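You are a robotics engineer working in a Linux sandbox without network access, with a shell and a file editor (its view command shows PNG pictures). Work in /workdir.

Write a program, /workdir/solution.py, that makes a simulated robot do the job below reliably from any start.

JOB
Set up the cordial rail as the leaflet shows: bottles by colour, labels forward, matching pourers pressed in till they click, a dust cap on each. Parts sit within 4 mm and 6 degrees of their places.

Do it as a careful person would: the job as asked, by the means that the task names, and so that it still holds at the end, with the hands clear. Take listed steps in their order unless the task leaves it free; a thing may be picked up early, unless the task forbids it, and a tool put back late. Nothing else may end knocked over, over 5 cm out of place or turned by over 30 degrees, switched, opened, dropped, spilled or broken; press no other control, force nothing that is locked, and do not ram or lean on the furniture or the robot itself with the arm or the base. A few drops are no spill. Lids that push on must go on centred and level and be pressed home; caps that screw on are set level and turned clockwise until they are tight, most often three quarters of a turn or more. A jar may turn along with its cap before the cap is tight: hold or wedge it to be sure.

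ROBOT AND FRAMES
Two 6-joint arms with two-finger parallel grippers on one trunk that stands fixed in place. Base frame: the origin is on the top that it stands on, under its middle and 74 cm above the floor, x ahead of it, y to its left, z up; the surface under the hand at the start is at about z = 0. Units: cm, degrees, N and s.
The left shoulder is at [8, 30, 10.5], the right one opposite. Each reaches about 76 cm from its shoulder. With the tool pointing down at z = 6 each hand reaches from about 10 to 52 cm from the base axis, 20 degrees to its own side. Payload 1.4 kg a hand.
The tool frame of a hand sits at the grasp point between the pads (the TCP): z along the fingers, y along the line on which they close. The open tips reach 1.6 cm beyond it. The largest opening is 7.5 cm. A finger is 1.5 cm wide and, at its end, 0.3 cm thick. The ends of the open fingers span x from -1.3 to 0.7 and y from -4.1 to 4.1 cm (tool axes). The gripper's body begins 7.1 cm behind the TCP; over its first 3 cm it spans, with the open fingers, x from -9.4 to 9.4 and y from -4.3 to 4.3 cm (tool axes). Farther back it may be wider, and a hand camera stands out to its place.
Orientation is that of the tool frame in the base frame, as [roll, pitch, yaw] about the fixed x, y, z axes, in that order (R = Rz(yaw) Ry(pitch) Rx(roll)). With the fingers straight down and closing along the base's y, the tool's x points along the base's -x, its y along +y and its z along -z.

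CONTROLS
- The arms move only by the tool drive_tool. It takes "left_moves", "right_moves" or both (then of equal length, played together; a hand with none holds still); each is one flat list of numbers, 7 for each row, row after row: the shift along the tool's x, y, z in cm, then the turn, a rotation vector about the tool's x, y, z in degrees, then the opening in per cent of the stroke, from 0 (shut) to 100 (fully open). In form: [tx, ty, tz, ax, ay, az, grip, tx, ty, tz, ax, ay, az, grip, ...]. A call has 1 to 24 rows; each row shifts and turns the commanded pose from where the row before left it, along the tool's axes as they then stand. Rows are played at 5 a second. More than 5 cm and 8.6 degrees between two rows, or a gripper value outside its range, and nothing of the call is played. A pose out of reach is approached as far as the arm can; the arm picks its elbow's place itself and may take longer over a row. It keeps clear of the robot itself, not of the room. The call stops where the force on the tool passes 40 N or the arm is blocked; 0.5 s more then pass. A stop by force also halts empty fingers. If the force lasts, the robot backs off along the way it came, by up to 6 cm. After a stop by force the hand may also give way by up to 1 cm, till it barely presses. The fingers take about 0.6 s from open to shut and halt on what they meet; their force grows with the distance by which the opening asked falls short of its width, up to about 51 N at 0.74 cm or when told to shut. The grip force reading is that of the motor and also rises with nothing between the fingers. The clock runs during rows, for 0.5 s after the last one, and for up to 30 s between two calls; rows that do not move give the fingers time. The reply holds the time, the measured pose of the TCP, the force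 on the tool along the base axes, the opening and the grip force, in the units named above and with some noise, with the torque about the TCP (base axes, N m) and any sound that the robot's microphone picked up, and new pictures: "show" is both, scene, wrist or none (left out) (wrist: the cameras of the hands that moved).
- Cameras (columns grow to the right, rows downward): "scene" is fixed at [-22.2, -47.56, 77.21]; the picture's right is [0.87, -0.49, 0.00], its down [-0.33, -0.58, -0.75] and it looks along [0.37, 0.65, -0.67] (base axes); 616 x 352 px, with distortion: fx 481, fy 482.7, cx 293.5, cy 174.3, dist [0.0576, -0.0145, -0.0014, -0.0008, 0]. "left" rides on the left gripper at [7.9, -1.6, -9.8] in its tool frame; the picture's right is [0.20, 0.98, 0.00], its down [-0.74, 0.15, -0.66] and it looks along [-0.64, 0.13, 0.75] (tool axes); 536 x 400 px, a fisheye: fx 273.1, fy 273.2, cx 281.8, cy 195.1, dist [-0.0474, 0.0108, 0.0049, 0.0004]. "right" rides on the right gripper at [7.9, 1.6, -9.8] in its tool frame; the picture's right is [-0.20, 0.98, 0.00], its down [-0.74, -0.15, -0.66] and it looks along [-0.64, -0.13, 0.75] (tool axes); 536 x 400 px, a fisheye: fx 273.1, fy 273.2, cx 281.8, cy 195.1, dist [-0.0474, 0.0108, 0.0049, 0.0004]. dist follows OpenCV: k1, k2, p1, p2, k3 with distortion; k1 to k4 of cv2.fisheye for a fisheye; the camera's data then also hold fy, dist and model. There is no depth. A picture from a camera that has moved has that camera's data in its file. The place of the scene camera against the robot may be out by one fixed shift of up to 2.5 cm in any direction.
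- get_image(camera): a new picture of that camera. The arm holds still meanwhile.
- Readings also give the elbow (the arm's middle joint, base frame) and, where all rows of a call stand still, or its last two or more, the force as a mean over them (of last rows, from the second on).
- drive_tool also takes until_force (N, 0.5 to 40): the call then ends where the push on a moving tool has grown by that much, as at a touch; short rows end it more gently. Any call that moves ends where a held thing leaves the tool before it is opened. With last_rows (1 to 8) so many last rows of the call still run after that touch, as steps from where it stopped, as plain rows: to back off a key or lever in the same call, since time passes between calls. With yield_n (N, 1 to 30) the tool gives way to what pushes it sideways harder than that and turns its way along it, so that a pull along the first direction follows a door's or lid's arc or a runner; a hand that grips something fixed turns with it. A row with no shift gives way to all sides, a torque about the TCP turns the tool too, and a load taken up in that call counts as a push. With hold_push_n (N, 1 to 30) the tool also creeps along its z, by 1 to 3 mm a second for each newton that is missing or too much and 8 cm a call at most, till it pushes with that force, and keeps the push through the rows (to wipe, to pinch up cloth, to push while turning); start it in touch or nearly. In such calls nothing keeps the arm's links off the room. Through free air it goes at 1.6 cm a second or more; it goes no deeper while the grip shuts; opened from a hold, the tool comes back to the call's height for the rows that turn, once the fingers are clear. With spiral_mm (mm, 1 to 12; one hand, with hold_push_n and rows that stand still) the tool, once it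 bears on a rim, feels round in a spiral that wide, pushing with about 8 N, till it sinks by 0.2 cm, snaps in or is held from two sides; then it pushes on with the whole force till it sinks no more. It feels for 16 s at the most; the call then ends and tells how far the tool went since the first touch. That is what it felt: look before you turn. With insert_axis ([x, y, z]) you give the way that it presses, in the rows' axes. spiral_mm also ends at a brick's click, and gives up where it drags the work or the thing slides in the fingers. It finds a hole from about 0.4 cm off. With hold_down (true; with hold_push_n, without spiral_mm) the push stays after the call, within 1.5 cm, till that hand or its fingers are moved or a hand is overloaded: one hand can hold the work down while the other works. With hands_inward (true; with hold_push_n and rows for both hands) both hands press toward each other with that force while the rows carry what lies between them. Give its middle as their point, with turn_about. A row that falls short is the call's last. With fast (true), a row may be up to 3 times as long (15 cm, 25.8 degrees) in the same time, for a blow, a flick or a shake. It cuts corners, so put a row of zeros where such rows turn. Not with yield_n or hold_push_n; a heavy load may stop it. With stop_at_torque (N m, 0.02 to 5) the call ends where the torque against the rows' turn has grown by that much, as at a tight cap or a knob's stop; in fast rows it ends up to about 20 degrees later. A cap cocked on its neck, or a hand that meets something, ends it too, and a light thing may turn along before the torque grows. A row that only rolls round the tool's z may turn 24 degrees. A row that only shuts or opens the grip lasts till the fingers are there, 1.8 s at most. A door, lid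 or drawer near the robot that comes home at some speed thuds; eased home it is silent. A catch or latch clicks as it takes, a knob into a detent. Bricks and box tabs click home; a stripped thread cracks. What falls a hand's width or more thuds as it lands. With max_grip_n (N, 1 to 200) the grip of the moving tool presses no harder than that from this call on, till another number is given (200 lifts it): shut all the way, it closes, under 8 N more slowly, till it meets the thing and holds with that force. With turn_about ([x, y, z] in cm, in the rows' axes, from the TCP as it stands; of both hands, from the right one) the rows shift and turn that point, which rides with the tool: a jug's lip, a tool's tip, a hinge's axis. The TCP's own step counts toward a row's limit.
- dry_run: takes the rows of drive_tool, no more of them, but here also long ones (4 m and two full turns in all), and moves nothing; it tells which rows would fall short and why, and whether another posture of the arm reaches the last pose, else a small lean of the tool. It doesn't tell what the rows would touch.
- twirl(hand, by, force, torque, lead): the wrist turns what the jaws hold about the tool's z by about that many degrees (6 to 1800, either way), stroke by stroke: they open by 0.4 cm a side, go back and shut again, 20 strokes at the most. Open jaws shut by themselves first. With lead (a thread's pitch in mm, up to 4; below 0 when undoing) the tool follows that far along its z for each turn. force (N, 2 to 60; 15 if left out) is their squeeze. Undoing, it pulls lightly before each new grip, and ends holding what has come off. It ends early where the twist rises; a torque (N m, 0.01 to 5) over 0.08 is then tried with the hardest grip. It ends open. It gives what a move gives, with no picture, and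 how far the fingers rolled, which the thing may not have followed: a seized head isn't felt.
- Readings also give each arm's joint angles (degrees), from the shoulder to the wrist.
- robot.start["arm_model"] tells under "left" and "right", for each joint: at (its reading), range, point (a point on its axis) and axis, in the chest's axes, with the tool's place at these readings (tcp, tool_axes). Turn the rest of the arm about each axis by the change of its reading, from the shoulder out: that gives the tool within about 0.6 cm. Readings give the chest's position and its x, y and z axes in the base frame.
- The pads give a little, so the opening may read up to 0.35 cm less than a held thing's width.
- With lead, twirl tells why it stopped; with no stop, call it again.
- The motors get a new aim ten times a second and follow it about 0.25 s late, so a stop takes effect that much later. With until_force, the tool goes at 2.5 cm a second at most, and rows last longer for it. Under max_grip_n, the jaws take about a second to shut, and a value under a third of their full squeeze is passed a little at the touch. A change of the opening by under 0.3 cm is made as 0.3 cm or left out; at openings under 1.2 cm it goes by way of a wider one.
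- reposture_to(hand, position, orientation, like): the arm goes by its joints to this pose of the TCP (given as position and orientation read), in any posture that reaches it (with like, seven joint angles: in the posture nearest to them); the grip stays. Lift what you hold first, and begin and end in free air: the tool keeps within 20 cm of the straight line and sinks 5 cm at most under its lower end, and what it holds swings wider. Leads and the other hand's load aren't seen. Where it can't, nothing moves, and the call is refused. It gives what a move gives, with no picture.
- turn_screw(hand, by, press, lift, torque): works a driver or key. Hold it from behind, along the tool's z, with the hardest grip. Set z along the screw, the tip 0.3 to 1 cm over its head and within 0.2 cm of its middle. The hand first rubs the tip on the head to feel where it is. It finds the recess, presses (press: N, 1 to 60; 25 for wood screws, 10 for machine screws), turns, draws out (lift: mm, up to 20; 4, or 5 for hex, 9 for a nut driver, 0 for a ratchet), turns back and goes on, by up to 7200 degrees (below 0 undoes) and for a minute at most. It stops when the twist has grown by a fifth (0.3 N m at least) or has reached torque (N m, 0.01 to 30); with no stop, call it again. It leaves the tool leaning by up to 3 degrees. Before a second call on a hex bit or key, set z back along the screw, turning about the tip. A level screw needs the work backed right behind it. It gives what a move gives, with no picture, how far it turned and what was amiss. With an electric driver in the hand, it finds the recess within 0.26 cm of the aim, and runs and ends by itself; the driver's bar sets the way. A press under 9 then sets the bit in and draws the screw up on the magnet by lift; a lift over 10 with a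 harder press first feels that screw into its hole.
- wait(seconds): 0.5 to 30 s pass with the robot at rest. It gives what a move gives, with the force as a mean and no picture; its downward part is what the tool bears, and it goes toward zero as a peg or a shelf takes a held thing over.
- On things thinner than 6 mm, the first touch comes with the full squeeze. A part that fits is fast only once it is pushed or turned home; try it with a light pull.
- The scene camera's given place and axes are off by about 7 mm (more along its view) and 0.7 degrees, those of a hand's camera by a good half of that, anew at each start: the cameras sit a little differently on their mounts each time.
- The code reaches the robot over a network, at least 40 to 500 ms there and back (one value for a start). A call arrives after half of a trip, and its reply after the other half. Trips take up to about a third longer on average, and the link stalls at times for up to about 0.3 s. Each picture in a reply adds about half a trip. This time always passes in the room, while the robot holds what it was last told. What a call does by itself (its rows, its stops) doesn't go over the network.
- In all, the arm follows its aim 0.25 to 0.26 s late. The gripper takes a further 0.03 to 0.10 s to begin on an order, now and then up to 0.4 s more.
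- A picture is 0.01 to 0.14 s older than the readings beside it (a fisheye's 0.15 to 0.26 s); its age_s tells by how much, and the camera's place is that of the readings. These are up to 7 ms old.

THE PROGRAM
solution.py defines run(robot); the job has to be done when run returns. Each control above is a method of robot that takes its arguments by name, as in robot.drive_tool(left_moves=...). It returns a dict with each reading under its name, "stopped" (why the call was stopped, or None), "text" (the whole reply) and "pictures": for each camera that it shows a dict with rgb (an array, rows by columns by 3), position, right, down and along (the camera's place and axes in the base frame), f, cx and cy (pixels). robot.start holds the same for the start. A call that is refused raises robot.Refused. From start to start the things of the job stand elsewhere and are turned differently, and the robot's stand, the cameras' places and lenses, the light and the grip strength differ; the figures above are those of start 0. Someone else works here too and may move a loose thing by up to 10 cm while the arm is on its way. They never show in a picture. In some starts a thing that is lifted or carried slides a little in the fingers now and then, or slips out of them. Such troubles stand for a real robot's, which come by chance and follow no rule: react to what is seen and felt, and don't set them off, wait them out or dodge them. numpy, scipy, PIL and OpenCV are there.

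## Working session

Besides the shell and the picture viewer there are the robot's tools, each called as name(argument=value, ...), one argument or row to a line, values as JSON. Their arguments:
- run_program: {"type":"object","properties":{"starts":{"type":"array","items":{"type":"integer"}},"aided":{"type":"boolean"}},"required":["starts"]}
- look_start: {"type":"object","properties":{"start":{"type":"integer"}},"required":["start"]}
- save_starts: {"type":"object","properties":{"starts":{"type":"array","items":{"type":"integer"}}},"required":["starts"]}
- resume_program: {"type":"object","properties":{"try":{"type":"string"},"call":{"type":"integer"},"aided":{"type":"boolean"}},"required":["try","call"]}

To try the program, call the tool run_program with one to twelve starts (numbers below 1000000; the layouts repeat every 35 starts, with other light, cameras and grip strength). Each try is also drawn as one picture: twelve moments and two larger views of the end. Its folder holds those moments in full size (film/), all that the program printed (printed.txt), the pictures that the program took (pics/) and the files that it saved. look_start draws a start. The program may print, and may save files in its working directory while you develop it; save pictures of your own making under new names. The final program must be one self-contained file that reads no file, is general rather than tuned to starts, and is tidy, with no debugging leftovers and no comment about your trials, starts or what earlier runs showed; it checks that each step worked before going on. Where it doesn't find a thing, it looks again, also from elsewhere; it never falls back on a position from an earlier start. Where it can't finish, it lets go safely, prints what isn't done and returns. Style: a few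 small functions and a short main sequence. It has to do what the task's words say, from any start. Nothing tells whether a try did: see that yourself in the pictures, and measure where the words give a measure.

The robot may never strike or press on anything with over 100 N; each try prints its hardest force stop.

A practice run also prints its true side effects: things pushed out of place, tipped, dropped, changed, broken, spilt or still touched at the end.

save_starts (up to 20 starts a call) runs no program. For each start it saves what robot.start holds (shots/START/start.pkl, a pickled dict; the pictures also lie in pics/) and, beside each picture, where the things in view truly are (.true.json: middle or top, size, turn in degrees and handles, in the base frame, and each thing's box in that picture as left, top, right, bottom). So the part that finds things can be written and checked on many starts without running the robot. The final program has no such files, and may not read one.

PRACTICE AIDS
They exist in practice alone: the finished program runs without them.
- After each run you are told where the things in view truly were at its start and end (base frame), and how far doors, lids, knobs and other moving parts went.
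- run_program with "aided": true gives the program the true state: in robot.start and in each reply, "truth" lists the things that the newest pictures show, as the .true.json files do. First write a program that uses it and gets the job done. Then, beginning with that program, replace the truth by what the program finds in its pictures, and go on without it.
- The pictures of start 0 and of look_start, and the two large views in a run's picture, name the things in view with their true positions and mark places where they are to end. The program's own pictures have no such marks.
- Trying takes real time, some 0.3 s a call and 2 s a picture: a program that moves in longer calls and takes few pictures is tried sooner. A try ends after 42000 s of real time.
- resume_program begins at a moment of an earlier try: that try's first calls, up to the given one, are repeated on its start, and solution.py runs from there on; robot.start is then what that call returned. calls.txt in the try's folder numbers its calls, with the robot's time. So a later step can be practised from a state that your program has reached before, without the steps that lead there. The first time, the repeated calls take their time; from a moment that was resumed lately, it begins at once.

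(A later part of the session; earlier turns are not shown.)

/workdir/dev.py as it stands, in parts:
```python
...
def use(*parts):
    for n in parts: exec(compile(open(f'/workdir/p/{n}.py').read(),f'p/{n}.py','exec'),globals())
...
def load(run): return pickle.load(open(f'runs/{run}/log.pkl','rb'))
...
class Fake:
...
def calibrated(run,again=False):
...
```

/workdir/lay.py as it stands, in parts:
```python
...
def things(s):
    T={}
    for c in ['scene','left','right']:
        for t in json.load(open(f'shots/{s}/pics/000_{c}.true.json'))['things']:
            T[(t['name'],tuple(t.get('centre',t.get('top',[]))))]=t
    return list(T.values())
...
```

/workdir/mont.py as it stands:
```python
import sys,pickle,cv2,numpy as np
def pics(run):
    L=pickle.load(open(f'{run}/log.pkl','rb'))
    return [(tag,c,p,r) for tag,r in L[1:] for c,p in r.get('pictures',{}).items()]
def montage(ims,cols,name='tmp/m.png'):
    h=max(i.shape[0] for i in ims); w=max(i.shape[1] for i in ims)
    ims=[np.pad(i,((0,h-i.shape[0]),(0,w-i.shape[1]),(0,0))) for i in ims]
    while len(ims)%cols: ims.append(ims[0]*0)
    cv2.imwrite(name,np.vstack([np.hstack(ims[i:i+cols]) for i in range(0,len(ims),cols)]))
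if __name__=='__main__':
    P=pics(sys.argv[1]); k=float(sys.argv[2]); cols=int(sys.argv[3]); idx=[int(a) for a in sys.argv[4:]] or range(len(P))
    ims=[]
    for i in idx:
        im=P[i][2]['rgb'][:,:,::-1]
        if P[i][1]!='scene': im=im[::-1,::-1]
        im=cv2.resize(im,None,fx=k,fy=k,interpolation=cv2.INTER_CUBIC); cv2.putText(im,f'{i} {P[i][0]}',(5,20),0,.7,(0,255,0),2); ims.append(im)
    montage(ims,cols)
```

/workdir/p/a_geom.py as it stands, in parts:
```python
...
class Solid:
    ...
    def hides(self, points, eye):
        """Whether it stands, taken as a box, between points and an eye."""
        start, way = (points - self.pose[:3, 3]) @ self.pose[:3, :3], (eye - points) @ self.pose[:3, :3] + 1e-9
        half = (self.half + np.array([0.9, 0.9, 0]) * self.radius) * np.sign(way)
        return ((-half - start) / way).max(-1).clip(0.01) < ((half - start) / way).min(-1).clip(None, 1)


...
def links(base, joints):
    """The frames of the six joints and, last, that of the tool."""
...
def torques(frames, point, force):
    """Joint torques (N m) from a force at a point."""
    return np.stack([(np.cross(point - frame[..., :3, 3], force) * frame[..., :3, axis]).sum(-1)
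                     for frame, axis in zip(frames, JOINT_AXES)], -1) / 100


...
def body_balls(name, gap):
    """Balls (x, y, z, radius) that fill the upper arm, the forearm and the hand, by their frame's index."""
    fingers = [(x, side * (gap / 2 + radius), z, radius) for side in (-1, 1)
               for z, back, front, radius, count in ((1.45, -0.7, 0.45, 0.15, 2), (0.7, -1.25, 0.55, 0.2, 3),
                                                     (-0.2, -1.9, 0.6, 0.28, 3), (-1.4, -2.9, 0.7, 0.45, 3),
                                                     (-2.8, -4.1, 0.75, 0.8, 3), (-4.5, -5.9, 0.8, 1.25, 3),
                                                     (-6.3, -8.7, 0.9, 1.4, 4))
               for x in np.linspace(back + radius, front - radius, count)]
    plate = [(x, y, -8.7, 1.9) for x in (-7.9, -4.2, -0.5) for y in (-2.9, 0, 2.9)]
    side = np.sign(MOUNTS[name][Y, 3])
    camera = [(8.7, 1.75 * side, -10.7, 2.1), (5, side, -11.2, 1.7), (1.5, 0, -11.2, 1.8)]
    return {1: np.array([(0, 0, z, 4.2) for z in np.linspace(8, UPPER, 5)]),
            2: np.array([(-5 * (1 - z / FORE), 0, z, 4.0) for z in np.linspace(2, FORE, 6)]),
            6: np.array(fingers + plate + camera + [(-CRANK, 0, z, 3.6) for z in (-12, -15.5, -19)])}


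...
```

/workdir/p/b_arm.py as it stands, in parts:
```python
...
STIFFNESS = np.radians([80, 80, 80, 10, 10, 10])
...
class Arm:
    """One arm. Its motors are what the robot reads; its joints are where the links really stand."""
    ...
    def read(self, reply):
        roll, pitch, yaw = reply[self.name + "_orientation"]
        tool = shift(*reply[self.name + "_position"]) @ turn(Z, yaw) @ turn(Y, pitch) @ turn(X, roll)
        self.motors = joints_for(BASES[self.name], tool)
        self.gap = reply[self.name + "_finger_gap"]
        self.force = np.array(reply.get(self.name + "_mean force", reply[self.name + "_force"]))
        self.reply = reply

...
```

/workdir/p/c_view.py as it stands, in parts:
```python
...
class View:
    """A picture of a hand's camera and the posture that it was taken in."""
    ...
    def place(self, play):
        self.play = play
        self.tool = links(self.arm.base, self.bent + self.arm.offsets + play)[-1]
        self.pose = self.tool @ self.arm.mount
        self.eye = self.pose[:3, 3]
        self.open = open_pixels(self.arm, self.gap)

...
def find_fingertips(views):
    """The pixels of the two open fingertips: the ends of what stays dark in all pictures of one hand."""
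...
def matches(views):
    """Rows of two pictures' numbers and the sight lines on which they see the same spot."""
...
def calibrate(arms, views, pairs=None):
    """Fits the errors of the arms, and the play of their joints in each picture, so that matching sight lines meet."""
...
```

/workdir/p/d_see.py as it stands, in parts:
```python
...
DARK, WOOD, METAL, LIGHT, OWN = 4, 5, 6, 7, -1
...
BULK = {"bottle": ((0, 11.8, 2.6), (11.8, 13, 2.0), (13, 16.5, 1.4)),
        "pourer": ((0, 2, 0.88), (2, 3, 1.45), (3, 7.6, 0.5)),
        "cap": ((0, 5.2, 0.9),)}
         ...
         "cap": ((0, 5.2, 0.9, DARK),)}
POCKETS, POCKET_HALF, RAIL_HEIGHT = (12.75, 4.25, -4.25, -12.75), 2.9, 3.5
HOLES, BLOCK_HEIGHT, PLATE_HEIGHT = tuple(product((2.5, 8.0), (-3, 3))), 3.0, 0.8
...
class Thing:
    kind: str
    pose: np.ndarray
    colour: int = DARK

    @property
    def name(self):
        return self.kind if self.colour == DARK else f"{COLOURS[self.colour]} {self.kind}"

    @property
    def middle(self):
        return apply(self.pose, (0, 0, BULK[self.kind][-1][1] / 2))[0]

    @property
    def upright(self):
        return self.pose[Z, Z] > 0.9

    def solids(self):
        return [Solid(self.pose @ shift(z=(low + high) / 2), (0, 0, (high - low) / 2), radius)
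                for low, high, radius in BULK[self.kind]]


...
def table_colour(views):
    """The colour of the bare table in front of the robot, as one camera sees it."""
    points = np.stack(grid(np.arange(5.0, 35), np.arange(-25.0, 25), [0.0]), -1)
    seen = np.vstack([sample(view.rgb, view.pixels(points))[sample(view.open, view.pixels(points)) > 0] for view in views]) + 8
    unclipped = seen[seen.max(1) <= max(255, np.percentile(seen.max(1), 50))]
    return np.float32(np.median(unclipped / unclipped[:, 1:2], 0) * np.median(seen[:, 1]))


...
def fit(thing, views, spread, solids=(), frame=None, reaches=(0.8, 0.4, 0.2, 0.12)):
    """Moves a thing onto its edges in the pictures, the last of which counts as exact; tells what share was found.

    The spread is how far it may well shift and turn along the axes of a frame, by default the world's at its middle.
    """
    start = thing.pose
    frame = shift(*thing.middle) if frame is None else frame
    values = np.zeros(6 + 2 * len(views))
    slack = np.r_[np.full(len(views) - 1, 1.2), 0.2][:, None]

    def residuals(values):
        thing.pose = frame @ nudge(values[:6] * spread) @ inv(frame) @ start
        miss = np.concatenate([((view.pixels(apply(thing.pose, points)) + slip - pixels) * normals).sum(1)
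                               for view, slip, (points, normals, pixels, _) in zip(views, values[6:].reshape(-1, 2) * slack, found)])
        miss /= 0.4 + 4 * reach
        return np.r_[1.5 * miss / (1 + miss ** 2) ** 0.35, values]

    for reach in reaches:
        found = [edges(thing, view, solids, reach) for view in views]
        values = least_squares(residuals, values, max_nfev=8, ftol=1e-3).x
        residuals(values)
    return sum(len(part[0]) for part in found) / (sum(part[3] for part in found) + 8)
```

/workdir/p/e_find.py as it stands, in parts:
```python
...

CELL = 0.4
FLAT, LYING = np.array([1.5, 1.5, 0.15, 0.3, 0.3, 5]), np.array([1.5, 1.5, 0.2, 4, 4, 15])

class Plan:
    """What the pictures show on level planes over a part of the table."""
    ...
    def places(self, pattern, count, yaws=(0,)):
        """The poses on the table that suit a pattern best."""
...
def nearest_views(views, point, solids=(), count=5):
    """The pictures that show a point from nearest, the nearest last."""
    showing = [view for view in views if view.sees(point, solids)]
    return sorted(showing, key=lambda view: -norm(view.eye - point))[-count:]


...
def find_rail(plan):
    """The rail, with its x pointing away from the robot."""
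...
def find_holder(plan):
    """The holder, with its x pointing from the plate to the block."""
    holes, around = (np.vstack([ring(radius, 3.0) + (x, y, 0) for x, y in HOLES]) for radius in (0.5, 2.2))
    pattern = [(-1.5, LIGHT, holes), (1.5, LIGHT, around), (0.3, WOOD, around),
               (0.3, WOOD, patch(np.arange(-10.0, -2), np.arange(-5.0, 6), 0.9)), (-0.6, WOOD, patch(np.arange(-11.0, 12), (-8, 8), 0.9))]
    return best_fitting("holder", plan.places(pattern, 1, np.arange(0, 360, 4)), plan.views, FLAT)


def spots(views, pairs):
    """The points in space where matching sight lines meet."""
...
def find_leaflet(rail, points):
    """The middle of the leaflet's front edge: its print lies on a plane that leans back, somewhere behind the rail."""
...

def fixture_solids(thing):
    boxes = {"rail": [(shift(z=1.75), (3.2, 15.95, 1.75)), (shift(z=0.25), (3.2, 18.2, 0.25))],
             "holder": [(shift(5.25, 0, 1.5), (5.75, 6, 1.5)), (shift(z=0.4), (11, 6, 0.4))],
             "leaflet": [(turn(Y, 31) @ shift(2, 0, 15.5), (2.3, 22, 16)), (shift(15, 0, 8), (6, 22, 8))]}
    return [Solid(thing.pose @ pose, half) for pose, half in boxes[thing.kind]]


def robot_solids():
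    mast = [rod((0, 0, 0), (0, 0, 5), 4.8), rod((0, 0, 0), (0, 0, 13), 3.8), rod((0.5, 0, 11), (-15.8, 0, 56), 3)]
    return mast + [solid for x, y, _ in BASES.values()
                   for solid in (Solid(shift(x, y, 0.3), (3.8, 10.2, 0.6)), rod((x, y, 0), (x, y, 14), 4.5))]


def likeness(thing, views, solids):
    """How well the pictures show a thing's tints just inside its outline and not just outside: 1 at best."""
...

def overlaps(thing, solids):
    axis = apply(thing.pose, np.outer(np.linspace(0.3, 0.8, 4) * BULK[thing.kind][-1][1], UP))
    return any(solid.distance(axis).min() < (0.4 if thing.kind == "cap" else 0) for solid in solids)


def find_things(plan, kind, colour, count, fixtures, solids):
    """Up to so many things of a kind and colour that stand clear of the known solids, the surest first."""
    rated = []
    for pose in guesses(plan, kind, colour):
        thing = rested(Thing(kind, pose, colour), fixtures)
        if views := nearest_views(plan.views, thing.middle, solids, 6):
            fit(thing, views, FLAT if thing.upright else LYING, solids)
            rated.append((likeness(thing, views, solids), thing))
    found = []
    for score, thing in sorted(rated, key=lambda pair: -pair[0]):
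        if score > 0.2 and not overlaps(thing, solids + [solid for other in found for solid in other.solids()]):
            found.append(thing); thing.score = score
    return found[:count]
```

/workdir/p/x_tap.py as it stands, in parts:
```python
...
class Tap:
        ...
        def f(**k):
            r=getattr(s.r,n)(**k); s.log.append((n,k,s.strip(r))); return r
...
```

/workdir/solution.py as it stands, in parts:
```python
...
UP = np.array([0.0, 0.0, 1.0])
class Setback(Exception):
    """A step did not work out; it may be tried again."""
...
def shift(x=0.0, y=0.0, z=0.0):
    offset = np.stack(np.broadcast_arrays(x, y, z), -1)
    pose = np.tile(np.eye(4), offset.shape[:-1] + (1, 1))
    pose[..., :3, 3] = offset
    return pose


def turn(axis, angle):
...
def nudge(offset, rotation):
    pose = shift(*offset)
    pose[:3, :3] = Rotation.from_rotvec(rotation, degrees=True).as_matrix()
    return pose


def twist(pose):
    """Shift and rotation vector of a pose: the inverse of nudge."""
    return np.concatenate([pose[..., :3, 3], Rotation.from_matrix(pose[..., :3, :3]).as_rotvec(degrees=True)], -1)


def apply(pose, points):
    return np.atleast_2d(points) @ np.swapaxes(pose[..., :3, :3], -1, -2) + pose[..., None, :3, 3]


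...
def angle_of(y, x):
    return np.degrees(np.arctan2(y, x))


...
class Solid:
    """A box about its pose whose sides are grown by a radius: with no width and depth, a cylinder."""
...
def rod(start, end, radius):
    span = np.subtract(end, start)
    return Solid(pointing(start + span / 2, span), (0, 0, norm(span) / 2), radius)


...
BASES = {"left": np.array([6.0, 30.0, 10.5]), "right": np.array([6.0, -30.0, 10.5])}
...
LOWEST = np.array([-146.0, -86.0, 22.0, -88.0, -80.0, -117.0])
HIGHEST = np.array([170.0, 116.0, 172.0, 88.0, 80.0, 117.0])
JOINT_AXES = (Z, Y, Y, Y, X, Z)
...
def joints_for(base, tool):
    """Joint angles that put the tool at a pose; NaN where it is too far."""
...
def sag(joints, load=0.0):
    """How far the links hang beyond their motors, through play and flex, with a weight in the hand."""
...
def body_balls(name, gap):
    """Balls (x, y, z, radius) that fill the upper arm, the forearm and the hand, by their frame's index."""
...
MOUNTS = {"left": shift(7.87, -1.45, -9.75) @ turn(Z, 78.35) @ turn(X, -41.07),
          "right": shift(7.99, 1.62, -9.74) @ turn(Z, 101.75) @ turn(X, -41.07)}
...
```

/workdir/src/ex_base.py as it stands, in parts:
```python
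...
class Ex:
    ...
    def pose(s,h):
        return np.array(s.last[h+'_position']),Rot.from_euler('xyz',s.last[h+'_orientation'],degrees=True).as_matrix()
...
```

```bash
cd /workdir && cat > tmp/st.py <<'E'
exec(open('dev.py').read()); use('b_arm')
for run in ('009_start7',):
    log,notes=load(run); a=Arm(Fake(run,log),'right',None); D=[];M=[];T=[]
    for n in notes:
        if n[1]=='stair':
            r=log[n[0]][2]; a.read(r); fr=links(a.base,a.motors)
            tau=torques(fr,fr[-1][:3,3],np.array(r['right_force']))+np.array([f[:3,ax]@r['right_ft_torque'] for f,ax in zip(fr,JOINT_AXES)])
            D.append(-tau/STIFFNESS-(n[2]-n[3])); M.append(n[3]); T.append(np.r_[r['time'],r['right_position'],r['right_orientation'],log[n[0]][1]['right_moves'][:6]])
    D=np.array(D);M=np.array(M);T=np.array(T)
    for j in range(3): print(j,' '.join(f'{int(round(100*d)):3d}' for d in np.diff(M[:,j]))); print(' ',' '.join(f'{int(round(100*d)):3d}' for d in D[1:,j]))
    print(np.c_[np.diff(T[:,:7],axis=0),T[1:,7:]][10:27])
E
OMP_NUM_THREADS=1 python3 tmp/st.py
```

```text
0   6  20   3   5   4  14  19   4   5  29  12  17  27  -2  28   6  25   7   0  16  33   5  21   1  18  27   4  -4 -10  -5   0 -17  -9  -7  -7 -36  -3   0  -6 -14  -5 -25 -19 -13 -44  -5   2  -2  -3  -9 -21 -34 -18
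  -12 -38 -29 -34 -42 -26 -23 -60 -59 -27 -55 -46   2 -44 -28 -42 -26 -37 -53 -36 -30 -45 -69 -46 -63 -31  -1 -34   8  -3  -4 -19 -11  28   6  10   0  34  36  39  28  41  22  38  -6  14  42  45  56  65  44  13  32
1   3   3   9   2  -4  -1  -2   1   0  19   0   0  54   9   4   5  52  25   0   4  21  24   5   2  -2  21   1   1 -10   1   2  -3  -1   2   1   3   1   0  -2  -6  -8 -20   0 -40 -12  -8 -46   2   1 -16  -4 -27  -5
   42   5 -18 -19 -45 -69 -64 -118 -111 -129 -111 -150 -127 -126 -130 -155 -102 -94 -81 -107 -113 -98 -138 -119 -120 -108 -131 -96 -73 -65 -72 -13   0   9  16  44  84  53  80 139 123 144 152 127 118 116 107 114 127 103  99 118 131
2  -8  -1 -13   1   8   5  -3  -1   0 -45   7   0 -53  -7  -6  12 -47 -26   0 -11   1 -35  -7  -2  -1 -19  -6   4  12  -1  -4   0   1   3  -1 -10  -1   0   2  -1  10   8   5  27  48   3  41  -4   0  14   1  16   2
   56  13   5   9  47  18  48  26  74  14  57  78  11  25  46  41  28  -7  62  72  47  26  39  77 103  66  41  32  70  42   8  51  39  14 -27  -6  -3 -49 -58   9   2   1   5   6   9 -13  48  20  -4 -26 -55 -28 -25
[[   1.      0.      0.01   -0.03    0.      0.     -0.4     0.01    0.06    0.03    0.06    0.14    0.03]
 [   1.     -0.05    0.07    0.      0.      0.      0.      0.01    0.06    0.03    0.06    0.14    0.03]
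 [   1.      0.01    0.16   -0.07    0.1    -0.4     0.1     0.01    0.06    0.03    0.06    0.14    0.03]
 [   1.     -0.02   -0.02   -0.05    0.     -0.2     0.      0.01    0.06    0.03    0.06    0.14    0.03]
 [   1.1    -0.06    0.11    0.01    0.      0.     -0.1     0.01    0.06    0.03    0.06    0.14    0.03]
 [   1.1     0.      0.01   -0.09   -0.1    -0.1    -0.4     0.01    0.06    0.03    0.06    0.14    0.03]
 [   1.      0.03    0.2    -0.07    0.     -0.3     0.1     0.01    0.06    0.03    0.07    0.14    0.02]
 [   1.     -0.01    0.01   -0.05    0.1    -0.3     0.      0.01    0.06    0.03    0.07    0.14    0.02]
 [   1.      0.      0.      0.      0.      0.      0.      0.01    0.06    0.02    0.07    0.14    0.02]
 [   1.1    -0.04    0.07    0.03    0.      0.      0.      0.01    0.06    0.02    0.07    0.14    0.02]
 [   1.     -0.05    0.16   -0.13    0.     -0.2    -0.1     0.01    0.06    0.02    0.07    0.14    0.02]
 [   1.     -0.01   -0.03   -0.01    0.1    -0.3    -0.2     0.01    0.06    0.02    0.07    0.14    0.02]
 [   0.9    -0.08    0.08   -0.01    0.     -0.1     0.      0.01    0.06    0.02    0.07    0.13    0.02]
 [   1.      0.01    0.      0.      0.      0.     -0.1     0.01    0.06    0.02    0.07    0.13    0.02]
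 [   1.     -0.07    0.08    0.01    0.      0.      0.1     0.01    0.06    0.02    0.07    0.13    0.02]
 [   1.     -0.05    0.03   -0.07 -359.6    -0.3     0.2     0.01    0.06    0.02    0.07    0.13    0.02]
 [   1.     -0.03   -0.03    0.      0.1    -0.1     0.     -0.01   -0.06   -0.02   -0.07   -0.13   -0.02]]
```

```bash
cd /workdir && cat > p/b_arm.py <<'E'


# ---------------------------------------------------------------- driving an arm

FRICTION = np.array([0.45, 0.85, 1.05, 1.0, 0.75, 0.7])
STIFFNESS = np.radians([80, 80, 80, 10, 10, 10])
LEVERS = np.array([0.7, 0.7, 0.6, 0.42, 0.3, 0.15])
STROKE = 7.5
RANDOM = np.random.default_rng(0)


def refined(path, step):
    """A path of postures with more of them in between, about so many cm apart."""
    return np.vstack([np.linspace(a, b, int(norm((b - a) * LEVERS) / step) + 2) for a, b in zip(path, path[1:])])


def paced(path, pace):
    """One posture for each row along a path, easing in and out."""
    path = refined(path, 1.0)
    tools = links(np.zeros(3), path)[-1]
    covered = np.r_[0, np.cumsum(norm(twist(inv(tools[:-1]) @ tools[1:]) * (1, 1, 1, 0.5, 0.5, 0.5), axis=1) + 1e-6)]
    rows = np.arange(1, covered[-1] / pace + 5)
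    marks = np.cumsum(np.minimum(rows, rows[::-1]).clip(0, 4))
    return np.transpose([np.interp(marks / marks[-1] * covered[-1], covered, angles) for angles in path.T])


def spring(motors, load):
    """How far the soft motors have to be aimed beyond their place to bear a load, or to press with a negative one."""
    frames = links(np.zeros(3), motors)
    return torques(frames, frames[-1][..., :3, 3], load * UP) / STIFFNESS


class Arm:
    """One arm. Its motors are what the robot reads; its joints are where the links really stand."""

    def __init__(self, robot, name, bench):
        self.robot, self.name, self.bench, self.lens = robot, name, bench, robot.start["pictures"][name]
        self.heading, self.friction, self.opening, self.load = np.zeros(6), FRICTION, STROKE, 0.0
        self.held = self.in_hand = self.tip_pixels = self.table_colour = None
        self.set_errors(np.zeros(15))
        self.read(robot.start)
        self.first_bent, self.first_position = self.bent, robot.start[name + "_position"]
        self.aim, self.command = self.motors, self.reading

    def set_errors(self, errors):
        """Takes on six joint offsets, the shift and turn of the camera on its mount, and the shift of the base."""
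        self.errors, self.offsets = errors, errors[:6]
        self.mount, self.base = MOUNTS[self.name] @ nudge(errors[6:12]), BASES[self.name] + errors[12:]

    def read(self, reply):
        roll, pitch, yaw = reply[self.name + "_orientation"]
        self.reading = shift(*reply[self.name + "_position"]) @ turn(Z, yaw) @ turn(Y, pitch) @ turn(X, roll)
        self.motors, self.gap = joints_for(BASES[self.name], self.reading), reply[self.name + "_finger_gap"]
        if self.held:
            self.held.pose = self.tool @ self.in_hand

    @property
    def bent(self):
        return self.motors + sag(self.motors, self.load) - self.heading * (0.16, 0, 0, 0, 0, 0)

    @property
    def joints(self):
        return self.bent + self.offsets

    @property
    def tool(self):
        return links(self.base, self.joints)[-1]

    def leeway(self, joints):
        """How far postures are from the nearest end of a joint's range."""
        return np.nan_to_num(np.minimum(joints - self.offsets - LOWEST, HIGHEST - joints + self.offsets).min(-1), nan=-99)

    def solve(self, tools):
        joints = joints_for(self.base, tools)
        if np.min(self.leeway(joints)) < -2:
            raise Setback("a pose is out of reach")
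        return joints

    def play(self, aims, **options):
        """Sends motor angles as steps of the tool; tells whether a click was heard."""
        rows, clicked = [], False
        for tool in links(BASES[self.name], np.array(aims))[-1]:
            whole = twist(inv(self.command) @ tool)
            for left in range(int(max(norm(whole[:3]) / 4.8, norm(whole[3:]) / 8.4)) + 1, 0, -1):
                step = np.round(twist(inv(self.command) @ tool) / left, 2)
                self.command = self.command @ nudge(step)
                rows += [*step.tolist(), round(100 * self.opening / STROKE, 1)]
        for first in range(0, len(rows), 7 * 24):
            reply = self.robot.drive_tool(**{self.name + "_moves": rows[first:first + 7 * 24]}, **options)
            self.read(reply)
            clicked |= "click" in reply["text"]
            if reply["stopped"]:
                self.aim, self.command = self.motors, self.reading
                raise Setback(f"the {self.name} arm was stopped: {reply['stopped']}")
        self.aim = aims[-1]
        return clicked

    def follow(self, path, pace=3.5):
        """Moves through postures, leading each motor by its friction, which it learns on the way."""
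        goals = paced(np.vstack([self.joints, path]), pace) - self.offsets
        reached, run, aims = self.motors, np.zeros(6), []
        for goal in goals - sag(goals, self.load):
            moving = np.abs(goal - reached) > np.where(np.sign(goal - reached) == self.heading, 0, 0.2)
            heading = np.where(moving, np.sign(goal - reached), self.heading)
            run = run * (heading == self.heading) + moving * np.abs(goal - reached)
            reached, self.heading = np.where(moving, goal, reached), heading
            aims.append(reached + heading * self.friction + spring(reached, self.load))
        self.play(aims + aims[-1:])
        felt = np.clip(self.lead * self.heading, 0.4 * FRICTION, 1.6 * FRICTION)
        self.friction = np.where(run > 1.5, 0.65 * self.friction + 0.35 * felt, self.friction)

    @property
    def lead(self):
        return self.aim - self.motors - spring(self.motors, self.load)

    def line_to(self, tool, step):
        whole = twist(inv(self.tool) @ tool)
        count = int(norm(whole * (1, 1, 1, 0.1, 0.1, 0.1)) / step) + 1
        return self.tool @ nudge(np.outer(np.arange(1, count + 1) / count, whole))

    def slide(self, tool):
        self.follow(self.solve(self.line_to(tool, 0.5)), pace=1.0)

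    def correct(self, tool, cushion=1.8):
        """One step toward a pose nearby; no motor leads by more than so many times its friction."""
        step = self.solve(tool) - self.joints
        moving = np.abs(step) * LEVERS > np.where(np.sign(step) == self.heading, 0.01, 0.06)
        lead = np.clip(self.lead * np.sign(step), 0.75 * self.friction, cushion * self.friction) * np.sign(step)
        self.heading = np.where(moving, np.sign(step), self.heading)
        self.play(self.aim + np.outer((0.6, 1, 1), moving * (step + lead - self.lead)))

    def settle(self, tool, tolerance=0.1, tries=8):
        for _ in range(tries):
            if norm(twist(inv(tool) @ self.tool) * (1, 1, 1, 0.1, 0.1, 0.1)) > tolerance:
                self.correct(tool)

    def bear(self, load):
        """Eases over to bearing another load; tells whether a click was heard."""
        change, self.load = load - self.load, load
        return self.play(np.linspace(self.aim, self.aim + spring(self.motors, change), int(abs(change) / 1.5) + 3)[1:])

    def grip(self, opening, force=200):
        self.opening = min(opening, STROKE)
        self.play([self.aim] * 4, max_grip_n=force)

    def take_command(self):
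        """Makes the commanded pose a known one, as rows only move it by steps."""
        self.aim, self.command = self.motors, self.reading
        angles = Rotation.from_matrix(self.command[:3, :3]).as_euler("xyz", degrees=True)
        self.read(self.robot.reposture_to(hand=self.name, position=self.command[:3, 3].tolist(), orientation=angles.tolist()))
E
cat > p/f_move.py <<'E'


# ---------------------------------------------------------------- keeping clear

PARKED = np.array([60.0, -30, 80, 60, 0, 0])


class Bench:
    """The arms and all that is known about the table."""

    def __init__(self, robot):
        self.arms = [Arm(robot, name, self) for name in BASES]
        self.views, self.fixtures, self.things = [], {}, []

    def solids(self, *ignored):
        return robot_solids() + [solid for thing in (*self.fixtures.values(), *self.things)
                                 if thing not in ignored for solid in thing.solids()]


def obstacles(arm, *ignored):
    other, = (one for one in arm.bench.arms if one is not arm)
    points = [frame[:3, 3] for frame in links(other.base, other.joints)]
    limbs = [rod(points[1], points[2], 5), rod(points[2], points[3], 7), rod(points[3], points[6], 9)]
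    return limbs + arm.bench.solids(arm.held, *ignored)


def clearance(arm, joints, solids, gap, thing=None, in_hand=None):
    """For each posture, the least room between the arm, with a thing in its hand, and the solids or the table."""
    frames, balls = links(arm.base, joints), body_balls(arm.name, gap)
    parts = [(frames[index], own) for index, own in balls.items()] + ([(frames[6] @ in_hand, thing.balls())] if thing else [])
    room = np.full(len(joints), 10.0)
    for frame, own in parts if len(joints) else ():
        middle = own[:, :3].mean(0)
        middles, span = apply(frame, middle)[:, 0], (norm(own[:, :3] - middle, axis=1) + own[:, 3]).max()
        centres = apply(frame, own[:, :3])
        room = np.minimum(room, (centres[..., Z] - own[:, 3]).min(1))
        for solid in solids:
            near = solid.distance(middles) - span < room
            if near.any():
                room[near] = np.minimum(room[near], (solid.distance(centres[near]) - own[:, 3]).min(1))
    return room


def waypoints(arm, ends, count):
    """Random postures about the way between two, with the hand tilted much as it is on that way."""
    noise = RANDOM.normal(size=(count, 6)) * RANDOM.uniform(3, 35, (count, 1)) * (0.8, 1, 1, 0.5, 0.3, 0.4)
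    noise[:, 3] -= noise[:, 1] + noise[:, 2]
    nodes = ends[0] + RANDOM.uniform(-0.4, 1.4, (count, 1)).clip(0, 1) * (ends[1] - ends[0]) + noise
    return nodes.clip(LOWEST + arm.offsets + 4, HIGHEST + arm.offsets - 4)


def route(arm, goal):
    """Postures that lead to a goal with as much room as can be had, and keep a held bottle about upright."""
    ends, solids = np.array([arm.joints, goal]), obstacles(arm)

    def room(joints):
        free = clearance(arm, joints, solids, arm.gap, arm.held, arm.in_hand)
        if arm.held and arm.held.kind == "bottle":
            upright = (links(arm.base, np.vstack([ends, joints]))[-1] @ arm.in_hand)[:, Z, Z]
            free[upright[2:] < upright[:2].min() - 0.08] = -9
        return free

    def margin(joints):
        free, near_ends = room(joints), (end_room - 0.25 + 0.2 * cdist(joints * LEVERS, ends * LEVERS)).min(1)
        return np.where(free < near_ends, free, np.inf)

    end_room, nodes = room(ends), waypoints(arm, ends, 600)
    node_margins = margin(nodes)
    for least in (5, 3.5, 2.2, 1.2):
        path = shortest_path(np.vstack([ends, nodes[node_margins > least][:90]]),
                             lambda a, b: margin(refined((a, b), 1.0)).min() > least)
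        if path is not None:
            return path
    raise Setback(f"the {arm.name} arm finds no free way")


def shortest_path(nodes, is_free):
    """The way from the first node to the second; only the edges that it would take are checked."""
    lengths, checked = cdist(nodes * LEVERS, nodes * LEVERS) + 4, set()
    for _ in range(300):
        before = dijkstra(lengths, indices=1, return_predecessors=True)[1]
        if before[0] < 0:
            break
        path = [0]
        while path[-1] != 1:
            path.append(before[path[-1]])
        for edge in sorted(set(zip(path, path[1:])) - checked, key=min):
            if not is_free(*nodes[list(edge)]):
                lengths[edge] = lengths[edge[::-1]] = 0
                break
            checked.add(edge)
        else:
            return nodes[path[1:]]
    return None


def mirrored(arm, joints):
    side = np.sign(arm.base[Y])
    return np.multiply(joints, (side, 1, 1, 1, side, side))


def park(arm):
    if np.abs(arm.joints - mirrored(arm, PARKED)).max() > 10:
        arm.follow(route(arm, mirrored(arm, PARKED)))
        arm.take_command()


def travel(arm, joints):
    for other in arm.bench.arms:
        if other is not arm:
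            park(other)
    arm.follow(route(arm, joints), pace=2.5 if arm.held else 3.5)


def look(arm):
    view = View(arm, arm.robot.get_image(camera=arm.name)["pictures"][arm.name]["rgb"])
    arm.bench.views.append(view)
    return view


def viewpoint(arm, point, solids, shunned):
    """The cost of the best posture for a look at a point, and that posture; the eye keeps off the shunned places."""
    def drawn(low, high):
        return RANDOM.uniform(low, high, 3000)

    distance, slant = drawn(17, 40), drawn(25, 70)
    cameras = (shift(*point) @ turn(Z, drawn(0, 360)) @ turn(Y, 180 - slant) @ shift(z=-distance)
               @ turn(Z, drawn(-30, 210)) @ turn(X, drawn(-25, -10)) @ turn(Y, drawn(-15, 15)))
    joints, eyes = joints_for(arm.base, cameras @ inv(arm.mount)), cameras[:, :3, 3]
    cost = distance + 0.08 * norm((joints - arm.joints) * LEVERS, axis=1) + sum(25 - norm(eyes - eye, axis=1).clip(0, 25) for eye in shunned)
    usable = (arm.leeway(joints) > 4) & ~np.any([solid.hides(eyes, point) for solid in solids], 0)
    best = np.argsort(np.where(usable, cost, np.inf))[:min(usable.sum(), 300)]
    best = best[clearance(arm, joints[best], obstacles(arm), STROKE, arm.held, arm.in_hand) > 4]
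    return (cost[best[0]], joints[best[0]]) if len(best) else (np.inf, None)


def look_at(arms, point, ignored=(), shunned=()):
    options = [(*viewpoint(arm, point, arm.bench.solids(*ignored), shunned), arm) for arm in arms]
    _, joints, arm = min(options, key=lambda option: option[0])
    if joints is None:
        raise Setback("a place cannot be looked at")
    travel(arm, joints)
    return look(arm)
E
cat > p/g_handle.py <<'E'


# ---------------------------------------------------------------- choosing a grasp

@dataclass
class Handling:
    height: float
    depth: float
    width: float
    opening: float
    force: float
    weight: float
    lift: float
    entry: float


HANDLING = {"bottle": Handling(height=14.9, depth=0.2, width=2.7, opening=5.4, force=40, weight=3.0, lift=5.0, entry=3.2),
            "pourer": Handling(height=4.3, depth=0.8, width=0.9, opening=2.6, force=30, weight=0.0, lift=4.0, entry=2.0),
            "cap": Handling(height=3.7, depth=0.9, width=1.8, opening=3.6, force=12, weight=0.0, lift=6.0, entry=4.6)}
LEANS, SPINS = np.arange(0, 111, 10), np.arange(0, 360, 10)
BACK = shift(z=-5.5)


def grasps(thing):
    """Poses of the tool in a thing's frame, by their lean off its axis and their spin about it."""
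    how = HANDLING[thing.kind]
    return turn(Z, SPINS) @ shift(z=how.height) @ turn(Y, 180 - LEANS)[:, None] @ shift(0.15, 0, -how.depth)


def awkwardness(arm, thing, pose, holds, seat=None):
    """How bad each hold is for taking a thing up from a pose or setting it down there; infinite if it can't be done."""
    how, tools = HANDLING[thing.kind], pose @ holds
    there, back, above = (joints_for(arm.base, stage) for stage in (tools, tools @ BACK, shift(z=how.lift) @ tools))
    leeway = np.min([arm.leeway(joints) for joints in (there, back, above)], 0)
    usable = (leeway > 2) & (np.abs(tools[..., Z, Y]) < 0.45) & (np.abs(there - back).max(-1) < 40)
    solids = arm.bench.solids(thing)
    close = np.minimum(*(clearance(arm, joints[usable], solids, how.opening) for joints in (there, 0.6 * there + 0.4 * back)))
    away = np.minimum(clearance(arm, back[usable], solids, how.opening),
                      clearance(arm, above[usable], solids, how.width))
    room = np.minimum(close, away - 0.6)
    cost = np.full(usable.shape, np.inf)
    cost[usable] = np.where(room > -0.25, 1.2 / (room.clip(-0.25) + 0.4), np.inf) + 6 / leeway[usable]
    return cost + 4 * tools[..., Z, Y] ** 2 + np.nan_to_num((there[..., 4] / 70) ** 2 + (there[..., 5] / 150) ** 2)


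def best_grasp(bench, thing, goal, seat):
    options = []
    holds = grasps(thing)
    for arm in bench.arms:
        take, give = awkwardness(arm, thing, thing.pose, holds), awkwardness(arm, thing, goal, holds, seat)
        cost = take + give.min(1, keepdims=True) + ((LEANS[:, None] - 30) / 60) ** 2
        best = np.unravel_index(cost.argmin(), cost.shape)
        options.append((cost[best], arm, holds[best], LEANS[best[0]]))
    return min(options, key=lambda option: option[0])


# ---------------------------------------------------------------- taking and giving

IN_HAND = np.array([0.4, 0.05, 0.4, 1.5, 6, 1.5])


def refit(thing, view):
    """Measures a resting thing anew, as the hand that took the picture sees it."""
    bench = view.arm.bench
    solids = bench.solids(thing)
    earlier = nearest_views([other for other in bench.views[thing.since:] if other is not view], thing.middle, solids, 4)
    fit(thing, earlier + [view], FLAT if thing.upright else LYING, solids)
    note("refit", thing, view, likeness(thing, [view], solids))


def refit_held(arm, view):
    fit(arm.held, [view], IN_HAND, frame=arm.tool)
    arm.in_hand = inv(arm.tool) @ arm.held.pose
    note("held", arm.held, view, likeness(arm.held, [view], []))


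def reach_for(arm, thing, hold):
    how = HANDLING[thing.kind]
    arm.grip(how.opening)
    travel(arm, arm.solve(thing.pose @ hold @ BACK))
    refit(thing, look(arm))
    arm.settle(thing.pose @ hold @ BACK, 0.2)
    arm.slide(thing.pose @ hold @ shift(z=-1))
    refit(thing, look(arm))
    for tool in arm.line_to(thing.pose @ hold, 0.4):
        arm.settle(tool, tries=1)
    arm.settle(thing.pose @ hold)


def pick(arm, thing, hold):
    how = HANDLING[thing.kind]
    reach_for(arm, thing, hold)
    arm.grip(0, how.force)
    note("gripped", thing, None, arm.gap)
    arm.held, arm.in_hand = thing, inv(arm.tool) @ thing.pose
    arm.bear(how.weight)
    arm.slide(shift(z=how.lift) @ arm.tool)
    refit_held(arm, look(arm))


def level(pose):
    return shift(*pose[:3, 3]) @ turn(Z, angle_of(pose[Y, X], pose[X, X]))


def put(arm, seat, offset):
    thing, how = arm.held, HANDLING[arm.held.kind]
    cost = awkwardness(arm, thing, level(seat.pose @ offset), turn(Z, SPINS) @ inv(arm.in_hand), seat)
    facing = level(seat.pose @ offset @ turn(Z, SPINS[cost.argmin()]))

    def over(height):
        facing[:3, 3] = (seat.pose @ offset)[:3, 3] + height * UP
        return facing @ inv(arm.in_hand)

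    travel(arm, arm.solve(over(how.lift)))
    for height in (how.entry + 1.0, how.entry + 0.6):
        view = look(arm)
        refit_held(arm, view)
        if seat.kind != "rail":
            refit(seat, view)
        arm.settle(over(height))
    for height in np.arange(how.entry + 0.4, -0.1, -0.3):
        arm.settle(over(height), 0.12, tries=3 if height > how.entry else 1)
        note("down", thing, look(arm) if abs(height - how.entry - 0.1) < 0.01 else None, twist(inv(facing) @ thing.pose), height, arm.lead)
    arm.bear(0)
    note("down", thing, look(arm), twist(inv(facing) @ thing.pose), arm.lead)


def let_go(arm):
    thing, arm.held = arm.held, None
    arm.grip(HANDLING[thing.kind].opening)
    thing.since = len(arm.bench.views)
    refit(thing, look(arm))
    arm.slide(arm.tool @ BACK)
    refit(thing, look(arm))


def press(arm):
    start = arm.tool
    for force in range(3, 34, 3):
        clicked = arm.bear(-force)
        note("press", arm.held, look(arm) if force % 9 == 0 or clicked else None, force, clicked, arm.tool[:3, 3] - start[:3, 3], twist(inv(start) @ arm.tool)[3:])
        if clicked:
            break
    arm.bear(0)
E
cat > p/h_main.py <<'E'


# ---------------------------------------------------------------- the job

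SURVEY = (((-40, 103, 80, 0, -15), (95, 60, 25, -10, -45, -75)),
          ((-27, 100, 78, 25, -105), (-35, 10, 55, 100, 135)),
          ((-22, 92, 70, -28, 108), (75, 30, -15, -60)))


def rise(arm):
    """Lifts the hand straight up over all that may stand on the table, tilting it outward as far as it must."""
    start, swing, path = arm.tool, turn(Z, arm.joints[0]), []
    for z in np.arange(start[Z, 3] + 1, 27):
        tools = swing @ turn(Y, -np.arange(60.0)) @ inv(swing) @ start
        tools[:, :3, 3] = *start[:2, 3], z
        joints = joints_for(arm.base, tools)
        path.append(joints[arm.leeway(joints).clip(None, 3).argmax()])
    arm.follow(path, pace=2.0)
    arm.take_command()


def survey(bench):
    for arm in bench.arms:
        rise(arm)
        arm.follow([np.r_[arm.joints[0], PARKED[1:]], mirrored(arm, PARKED)])
    for arm in bench.arms:
        views = []
        for posture, swings in SURVEY:
            for swing in swings:
                arm.follow([mirrored(arm, (swing, *posture))], pace=4.0)
                views.append(look(arm))
        arm.follow([mirrored(arm, PARKED)], pace=4.0)
        arm.tip_pixels = find_fingertips(views)


def take_stock(bench):
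    pairs = matches(bench.views)
    calibrate(bench.arms, bench.views, pairs)
    for arm in bench.arms:
        arm.table_colour = table_colour([view for view in bench.views if view.arm is arm])
    plan = Plan(list(bench.views))
    rail = find_rail(plan)
    bench.fixtures = {"rail": rail, "holder": find_holder(plan), "leaflet": find_leaflet(rail, spots(bench.views, pairs))}
    for kind, colour in [*product(("bottle", "pourer"), range(4)), ("cap", DARK)]:
        bench.things += find_things(plan, kind, colour, 4 if kind == "cap" else 1, bench.fixtures, bench.solids())
E
python3 - <<'E'
import re
s=open('/workdir/p/d_see.py').read()
s=s.replace('''    colour: int = DARK

''','''    colour: int = DARK
    since: int = 0

''',1)
s=s.replace('''    def solids(self):
        return [Solid''','''    def balls(self):
        return np.array([(0, 0, z, radius) for low, high, radius in BULK[self.kind]
                         for z in np.linspace(max(low, 0.7 * radius), max(high - 0.7 * radius, low), int((high - low) / radius) + 1)])

    def solids(self):
        if self.kind in BOXES:
            return [Solid(self.pose @ pose, half) for pose, half in BOXES[self.kind]]
        return [Solid''',1)
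s=s.replace('''POCKETS, POCKET_HALF''','''BOXES = {"rail": [(shift(z=1.75), (3.2, 15.95, 1.75)), (shift(z=0.25), (3.2, 18.2, 0.25)), (shift(48), (10, 150, 150))],
         "holder": [(shift(5.25, 0, 1.5), (5.75, 6, 1.5)), (shift(z=0.4), (11, 6, 0.4))],
         "leaflet": [(turn(Y, 31) @ shift(2, 0, 15.5), (2.3, 22, 16)), (shift(15, 0, 8), (6, 22, 8))]}
POCKETS, POCKET_HALF''',1)
s=s.replace('''    slack = np.r_[np.full(len(views) - 1, 1.2), 0.2][:, None]
''','''    slack = np.array([0.5 + 35 / norm(view.eye - frame[:3, 3]) for view in views[:-1]] + [0.2])[:, None]
''')
open('/workdir/p/d_see.py','w').write(s)
s=open('/workdir/p/e_find.py').read()
a=s.index('def fixture_solids'); b=s.index('def robot_solids'); s=s[:a]+s[b:]
s=re.sub(r'    if DEBUG.*\n','',s).replace('; thing.score = score','')
s=s.replace('''        if views := nearest_views(plan.views, thing.middle, solids, 6):
''','''        views = nearest_views(plan.views, thing.middle, solids, 6)
        if views and on_table(fixtures["rail"], thing.middle):
''')
s=s.replace('''def overlaps(''','''def on_table(rail, points):
    return (np.abs(apply(inv(rail.pose), points)[..., :2]) < TABLE_HALF).all(-1)


def overlaps(''').replace('CELL = 0.4\n','CELL, TABLE_HALF = 0.4, (42, 59)\n')
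open('/workdir/p/e_find.py','w').write(s)
E
cat > p/x_tap.py <<'E'

import pickle,sys,time,traceback,os
np.set_printoptions(precision=2,suppress=True,linewidth=200)
class Tap:
    def __init__(s,robot):
        global TAP; TAP=s
        s.r=robot; s.start=robot.start; s.Refused=robot.Refused; s.log=[('start',{},s.strip(robot.start))]; s.notes=[]; s.states=[]; s.t0=time.time()
    def strip(s,r):
        return {k:({c:{a:b for a,b in p.items() if a!='rgb'} for c,p in v.items()} if k=='pictures' else v) for k,v in r.items()}
    def __getattr__(s,n):
        def f(**k):
            r=getattr(s.r,n)(**k); s.log.append((n,k,s.strip(r))); return r
        return f
def tdump(t): return t and {k:(v.copy() if isinstance(v,np.ndarray) else v) for k,v in vars(t).items() if not isinstance(v,Thing)}
def note(tag,thing=None,view=None,*a): TAP.notes.append((len(TAP.log)-1,tag,tdump(thing),view and view.arm.bench.views.index(view),a))
_init=View.__init__
def _vinit(s,*a):
    _init(s,*a); s.call=len(TAP.log)-1; s.run=None; s.truth=TAP.log[-1][2].get('truth')
View.__init__=_vinit
def state(bench,tag=''):
    TAP.states.append(dict(call=len(TAP.log)-1,tag=tag,n=len(bench.views),things=[tdump(t) for t in bench.things],fix=[tdump(t) for t in bench.fixtures.values()],
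      extra={k:v for k,v in vars(bench).items() if k not in('arms','views','things','fixtures')},
      arms=[{**{k:v for k,v in vars(a).items() if k not in('robot','bench','held','lens')},'held':a.held and bench.things.index(a.held)} for a in bench.arms]))
    TAP.states[-1]=pickle.loads(pickle.dumps(TAP.states[-1])); note('state',None,None,len(TAP.states)-1,tag,round(time.time()-TAP.t0),round(time.process_time()))
def save(bench):
    V=[dict(arm=v.arm.name,bent=v.bent,gap=v.gap,play=v.play,call=v.call,run=v.run,truth=v.truth) for v in bench.views]
    pickle.dump((TAP.log,TAP.notes,TAP.states,V,{a.name:a.lens for a in bench.arms}),open('log.pkl','wb'))
def restore(robot,S,V,lens):
    robot.start={**robot.start,'pictures':lens}; bench=Bench(robot)
    def th(d): t=Thing.__new__(Thing); vars(t).update(pickle.loads(pickle.dumps(d))); return t
    bench.things=[th(d) for d in S['things']]; bench.fixtures={d['kind']:th(d) for d in S['fix']}; vars(bench).update(S['extra'])
    for a,d in zip(bench.arms,S['arms']): vars(a).update(d); a.held=None if d['held'] is None else bench.things[d['held']]
    for d in V:
        v=View.__new__(View); vars(v).update(d); v.arm=bench.arms[d['arm']=='right']; v.features=v.tints=None; v.place(v.play); bench.views.append(v)
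    return bench
E
cat > p/x_run.py <<'E'
def run(robot):
    robot=Tap(robot); bench=Bench(robot); print(os.getcwd(),os.path.exists('/workdir/dev.py'))
    try:
        survey(bench); take_stock(bench); state(bench,'stock')
        get=lambda k,c:[t for t in bench.things if t.kind==k and t.colour==c][0]
        rail=bench.fixtures['rail']
        for thing,seat,off in [(get('bottle',c),rail,shift(0,POCKETS[c],.3)) for c in (1,3,2,0)]+[(get('pourer',0),get('bottle',0),shift(z=14.5)),(get('cap',DARK),get('pourer',0),shift(z=3))]:
            cost,arm,hold,lean=best_grasp(bench,thing,level(seat.pose@off),seat); print(thing.name,round(cost,1),arm.name,lean)
            pick(arm,thing,hold); state(bench,'picked'); put(arm,seat,off); state(bench,'put')
            if thing.kind=='pourer': press(arm)
            let_go(arm); state(bench,'done')
    except Exception: traceback.print_exc(file=sys.stdout)
    finally: state(bench,'end'); save(bench)
E
cat > mk.sh <<'E'
#!/bin/bash
# mk.sh x_run -> practice build
cd /workdir; cat p/[a-h]_*.py $(for n in "$@"; do echo p/$n.py; done) > solution.py; python3 -c "import ast;ast.parse(open('solution.py').read())"; wc -l solution.py
E
chmod +x mk.sh; ./mk.sh x_tap x_run
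cat > tmp/off.py <<'E'
exec(open('dev.py').read()); use('b_arm','c_view','d_see','e_find','f_move','g_handle','h_main')
run='008_start2'; arms,V,T=calibrated(run); B=Bench.__new__(Bench); B.arms=arms;B.views=V;B.things=[];B.fixtures={}
for a in arms: a.bench=B; a.motors=mirrored(a,PARKED)
t=time.time(); take_stock(B); print(time.time()-t)
get=lambda k,c:[t for t in B.things if t.kind==k and t.colour==c][0]; rail=B.fixtures['rail']
for thing,seat,off in [(get('bottle',c),rail,shift(0,POCKETS[c],.3)) for c in (1,3,2,0)]+[(get('pourer',c),get('bottle',c),shift(z=14.5)) for c in range(4)]+[(get('cap',DARK),get('pourer',0),shift(z=3))]:
    t=time.time(); cost,arm,hold,lean=best_grasp(B,thing,level(seat.pose@off),seat); print(thing.name,round(cost,1),arm.name,lean,time.time()-t)
    if cost<99: t=time.time(); print(route(arm,arm.solve(thing.pose@hold@BACK)).round(),time.time()-t)
    t=time.time(); print('view',viewpoint(arm,thing.middle,B.solids(thing),()),time.time()-t)
    thing.pose=level(seat.pose@off)
E
OMP_NUM_THREADS=1 python3 tmp/off.py
```

```text
1203 solution.py
25.353309154510498
yellow bottle 5.0 left 30 0.06061387062072754Traceback (most recent call last):
  File "/workdir/tmp/off.py", line 8, in <module>
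    if cost<99: t=time.time(); print(route(arm,arm.solve(thing.pose@hold@BACK)).round(),time.time()-t)
                                     ~~~~~^^^^^^^^^^^^^^^^^^^^^^^^^^^^^^^^^^^^^
  File "p/f_move.py", line 74, in route
    raise Setback(f"the {arm.name} arm finds no free way")
Setback: the left arm finds no free way
```

```bash
cd /workdir && cat > tmp/off.py <<'E'
exec(open('dev.py').read()); use('b_arm','c_view','d_see','e_find','f_move','g_handle','h_main')
run='008_start2'; arms,V,T=calibrated(run); B=Bench.__new__(Bench); B.arms=arms;B.views=V;B.things=[];B.fixtures={}
for a in arms: a.bench=B; a.motors=mirrored(a,PARKED)
if not os.path.exists('tmp/st2.pkl'): take_stock(B); pickle.dump((B.things,B.fixtures),open('tmp/st2.pkl','wb'))
B.things,B.fixtures=pickle.load(open('tmp/st2.pkl','rb'))
get=lambda k,c:[t for t in B.things if t.kind==k and t.colour==c][0]; rail=B.fixtures['rail']
for thing,seat,off in [(get('bottle',c),rail,shift(0,POCKETS[c],.3)) for c in (1,3,2,0)]+[(get('pourer',c),get('bottle',c),shift(z=14.5)) for c in range(4)]+[(get('cap',DARK),get('pourer',0),shift(z=3))]:
    t=time.time(); cost,arm,hold,lean=best_grasp(B,thing,level(seat.pose@off),seat); print(thing.name,round(cost,1),arm.name,lean,time.time()-t)
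    g=arm.solve(thing.pose@hold@BACK); print(g,clearance(arm,np.linspace(arm.joints,g,15),obstacles(arm),7.5))
    try:
        t=time.time(); print(route(arm,g).round(),time.time()-t)
    except Setback as e: print(e)
    t=time.time(); print('view',viewpoint(arm,thing.middle,B.solids(thing),()),time.time()-t)
    thing.pose=level(seat.pose@off)
E
OMP_NUM_THREADS=1 python3 tmp/off.py
```

```text
yellow bottle 5.0 left 30 0.06294107437133789
[-31.21 -13.8  102.01  77.16  26.46  59.21] [-0.05  0.03  0.11  0.18  0.25  0.32  0.38  0.45  0.5   0.56  0.61  0.66  0.71  0.75  0.79]
the left arm finds no free way
view (inf, None) 0.03282308578491211
purple bottle 5.0 left 50 0.07527565956115723
[-19.16 -10.87 108.94  68.78 -49.06 -73.59] [-0.05  0.05  0.14  0.22  0.3   0.38  0.45  0.52  0.58  0.64  0.7   0.75  0.8   0.84  0.88]
the left arm finds no free way
view (inf, None) 0.036650657653808594
green bottle inf left 0 0.06883120536804199Traceback (most recent call last):
  File "/workdir/tmp/off.py", line 9, in <module>
    g=arm.solve(thing.pose@hold@BACK); print(g,clearance(arm,np.linspace(arm.joints,g,15),obstacles(arm),7.5))
  File "p/b_arm.py", line 76, in solve
    raise Setback("a pose is out of reach")
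Setback: a pose is out of reach
```

```bash
cd /workdir && sed -i 's/np.linspace(8, UPPER, 5)/np.linspace(15, UPPER, 4)/' p/a_geom.py && sed -i 's/; print(g,clearance.*$//' tmp/off.py && OMP_NUM_THREADS=1 python3 tmp/off.py
```

```text
yellow bottle 0.7 right 50 0.059823036193847656
[[ 66. -14. 104.  37.   4.   4.]
 [ 72.  -7. 109.  28.   5.   4.]] 0.14742517471313477
view (np.float64(28.224174085488393), array([ 39.  ,  -6.19, 134.99,   6.47, -40.55,  45.75])) 0.03999519348144531
purple bottle 0.8 left 40 0.07637190818786621
[[  8. -28. 105.  62. -11.  -9.]
 [  2. -27. 118.  50. -11. -14.]] 0.13288021087646484
view (np.float64(25.098542880232845), array([26.2 ,  3.08, 95.08, 79.75, 24.13, 95.15])) 0.03100275993347168
green bottle 1.8 left 40 0.058901309967041016
[[ 19. -52. 118.  74.  -1.  -1.]
 [ 19. -56. 124.  72.  -1.  -0.]] 0.05345463752746582
view (inf, None) 0.021665573120117188
red bottle 0.8 left 40 0.048081398010253906
[[ 31. -10.  88.  53.   0.   1.]
 [ 16.   4.  94.  42.   1.  -0.]] 0.026517868041992188
view (np.float64(24.81027620947328), array([ 35.34,  -6.16, 118.22,  36.33,  17.3 , -58.29])) 0.02610921859741211
red pourer 1.7 left 50 0.09111905097961426
[[-66.   8.  90.  32.   8.   3.]
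 [-64.  26.  93.  11.   0.   0.]] 0.44310784339904785
view (np.float64(27.032782372940275), array([-64.29,  34.56,  69.87,  35.21,  -3.18, -29.15])) 0.035475730895996094
yellow pourer inf left 0 0.05544137954711914Traceback (most recent call last):
  File "/workdir/tmp/off.py", line 9, in <module>
    g=arm.solve(thing.pose@hold@BACK)
  File "p/b_arm.py", line 76, in solve
    raise Setback("a pose is out of reach")
Setback: a pose is out of reach
```

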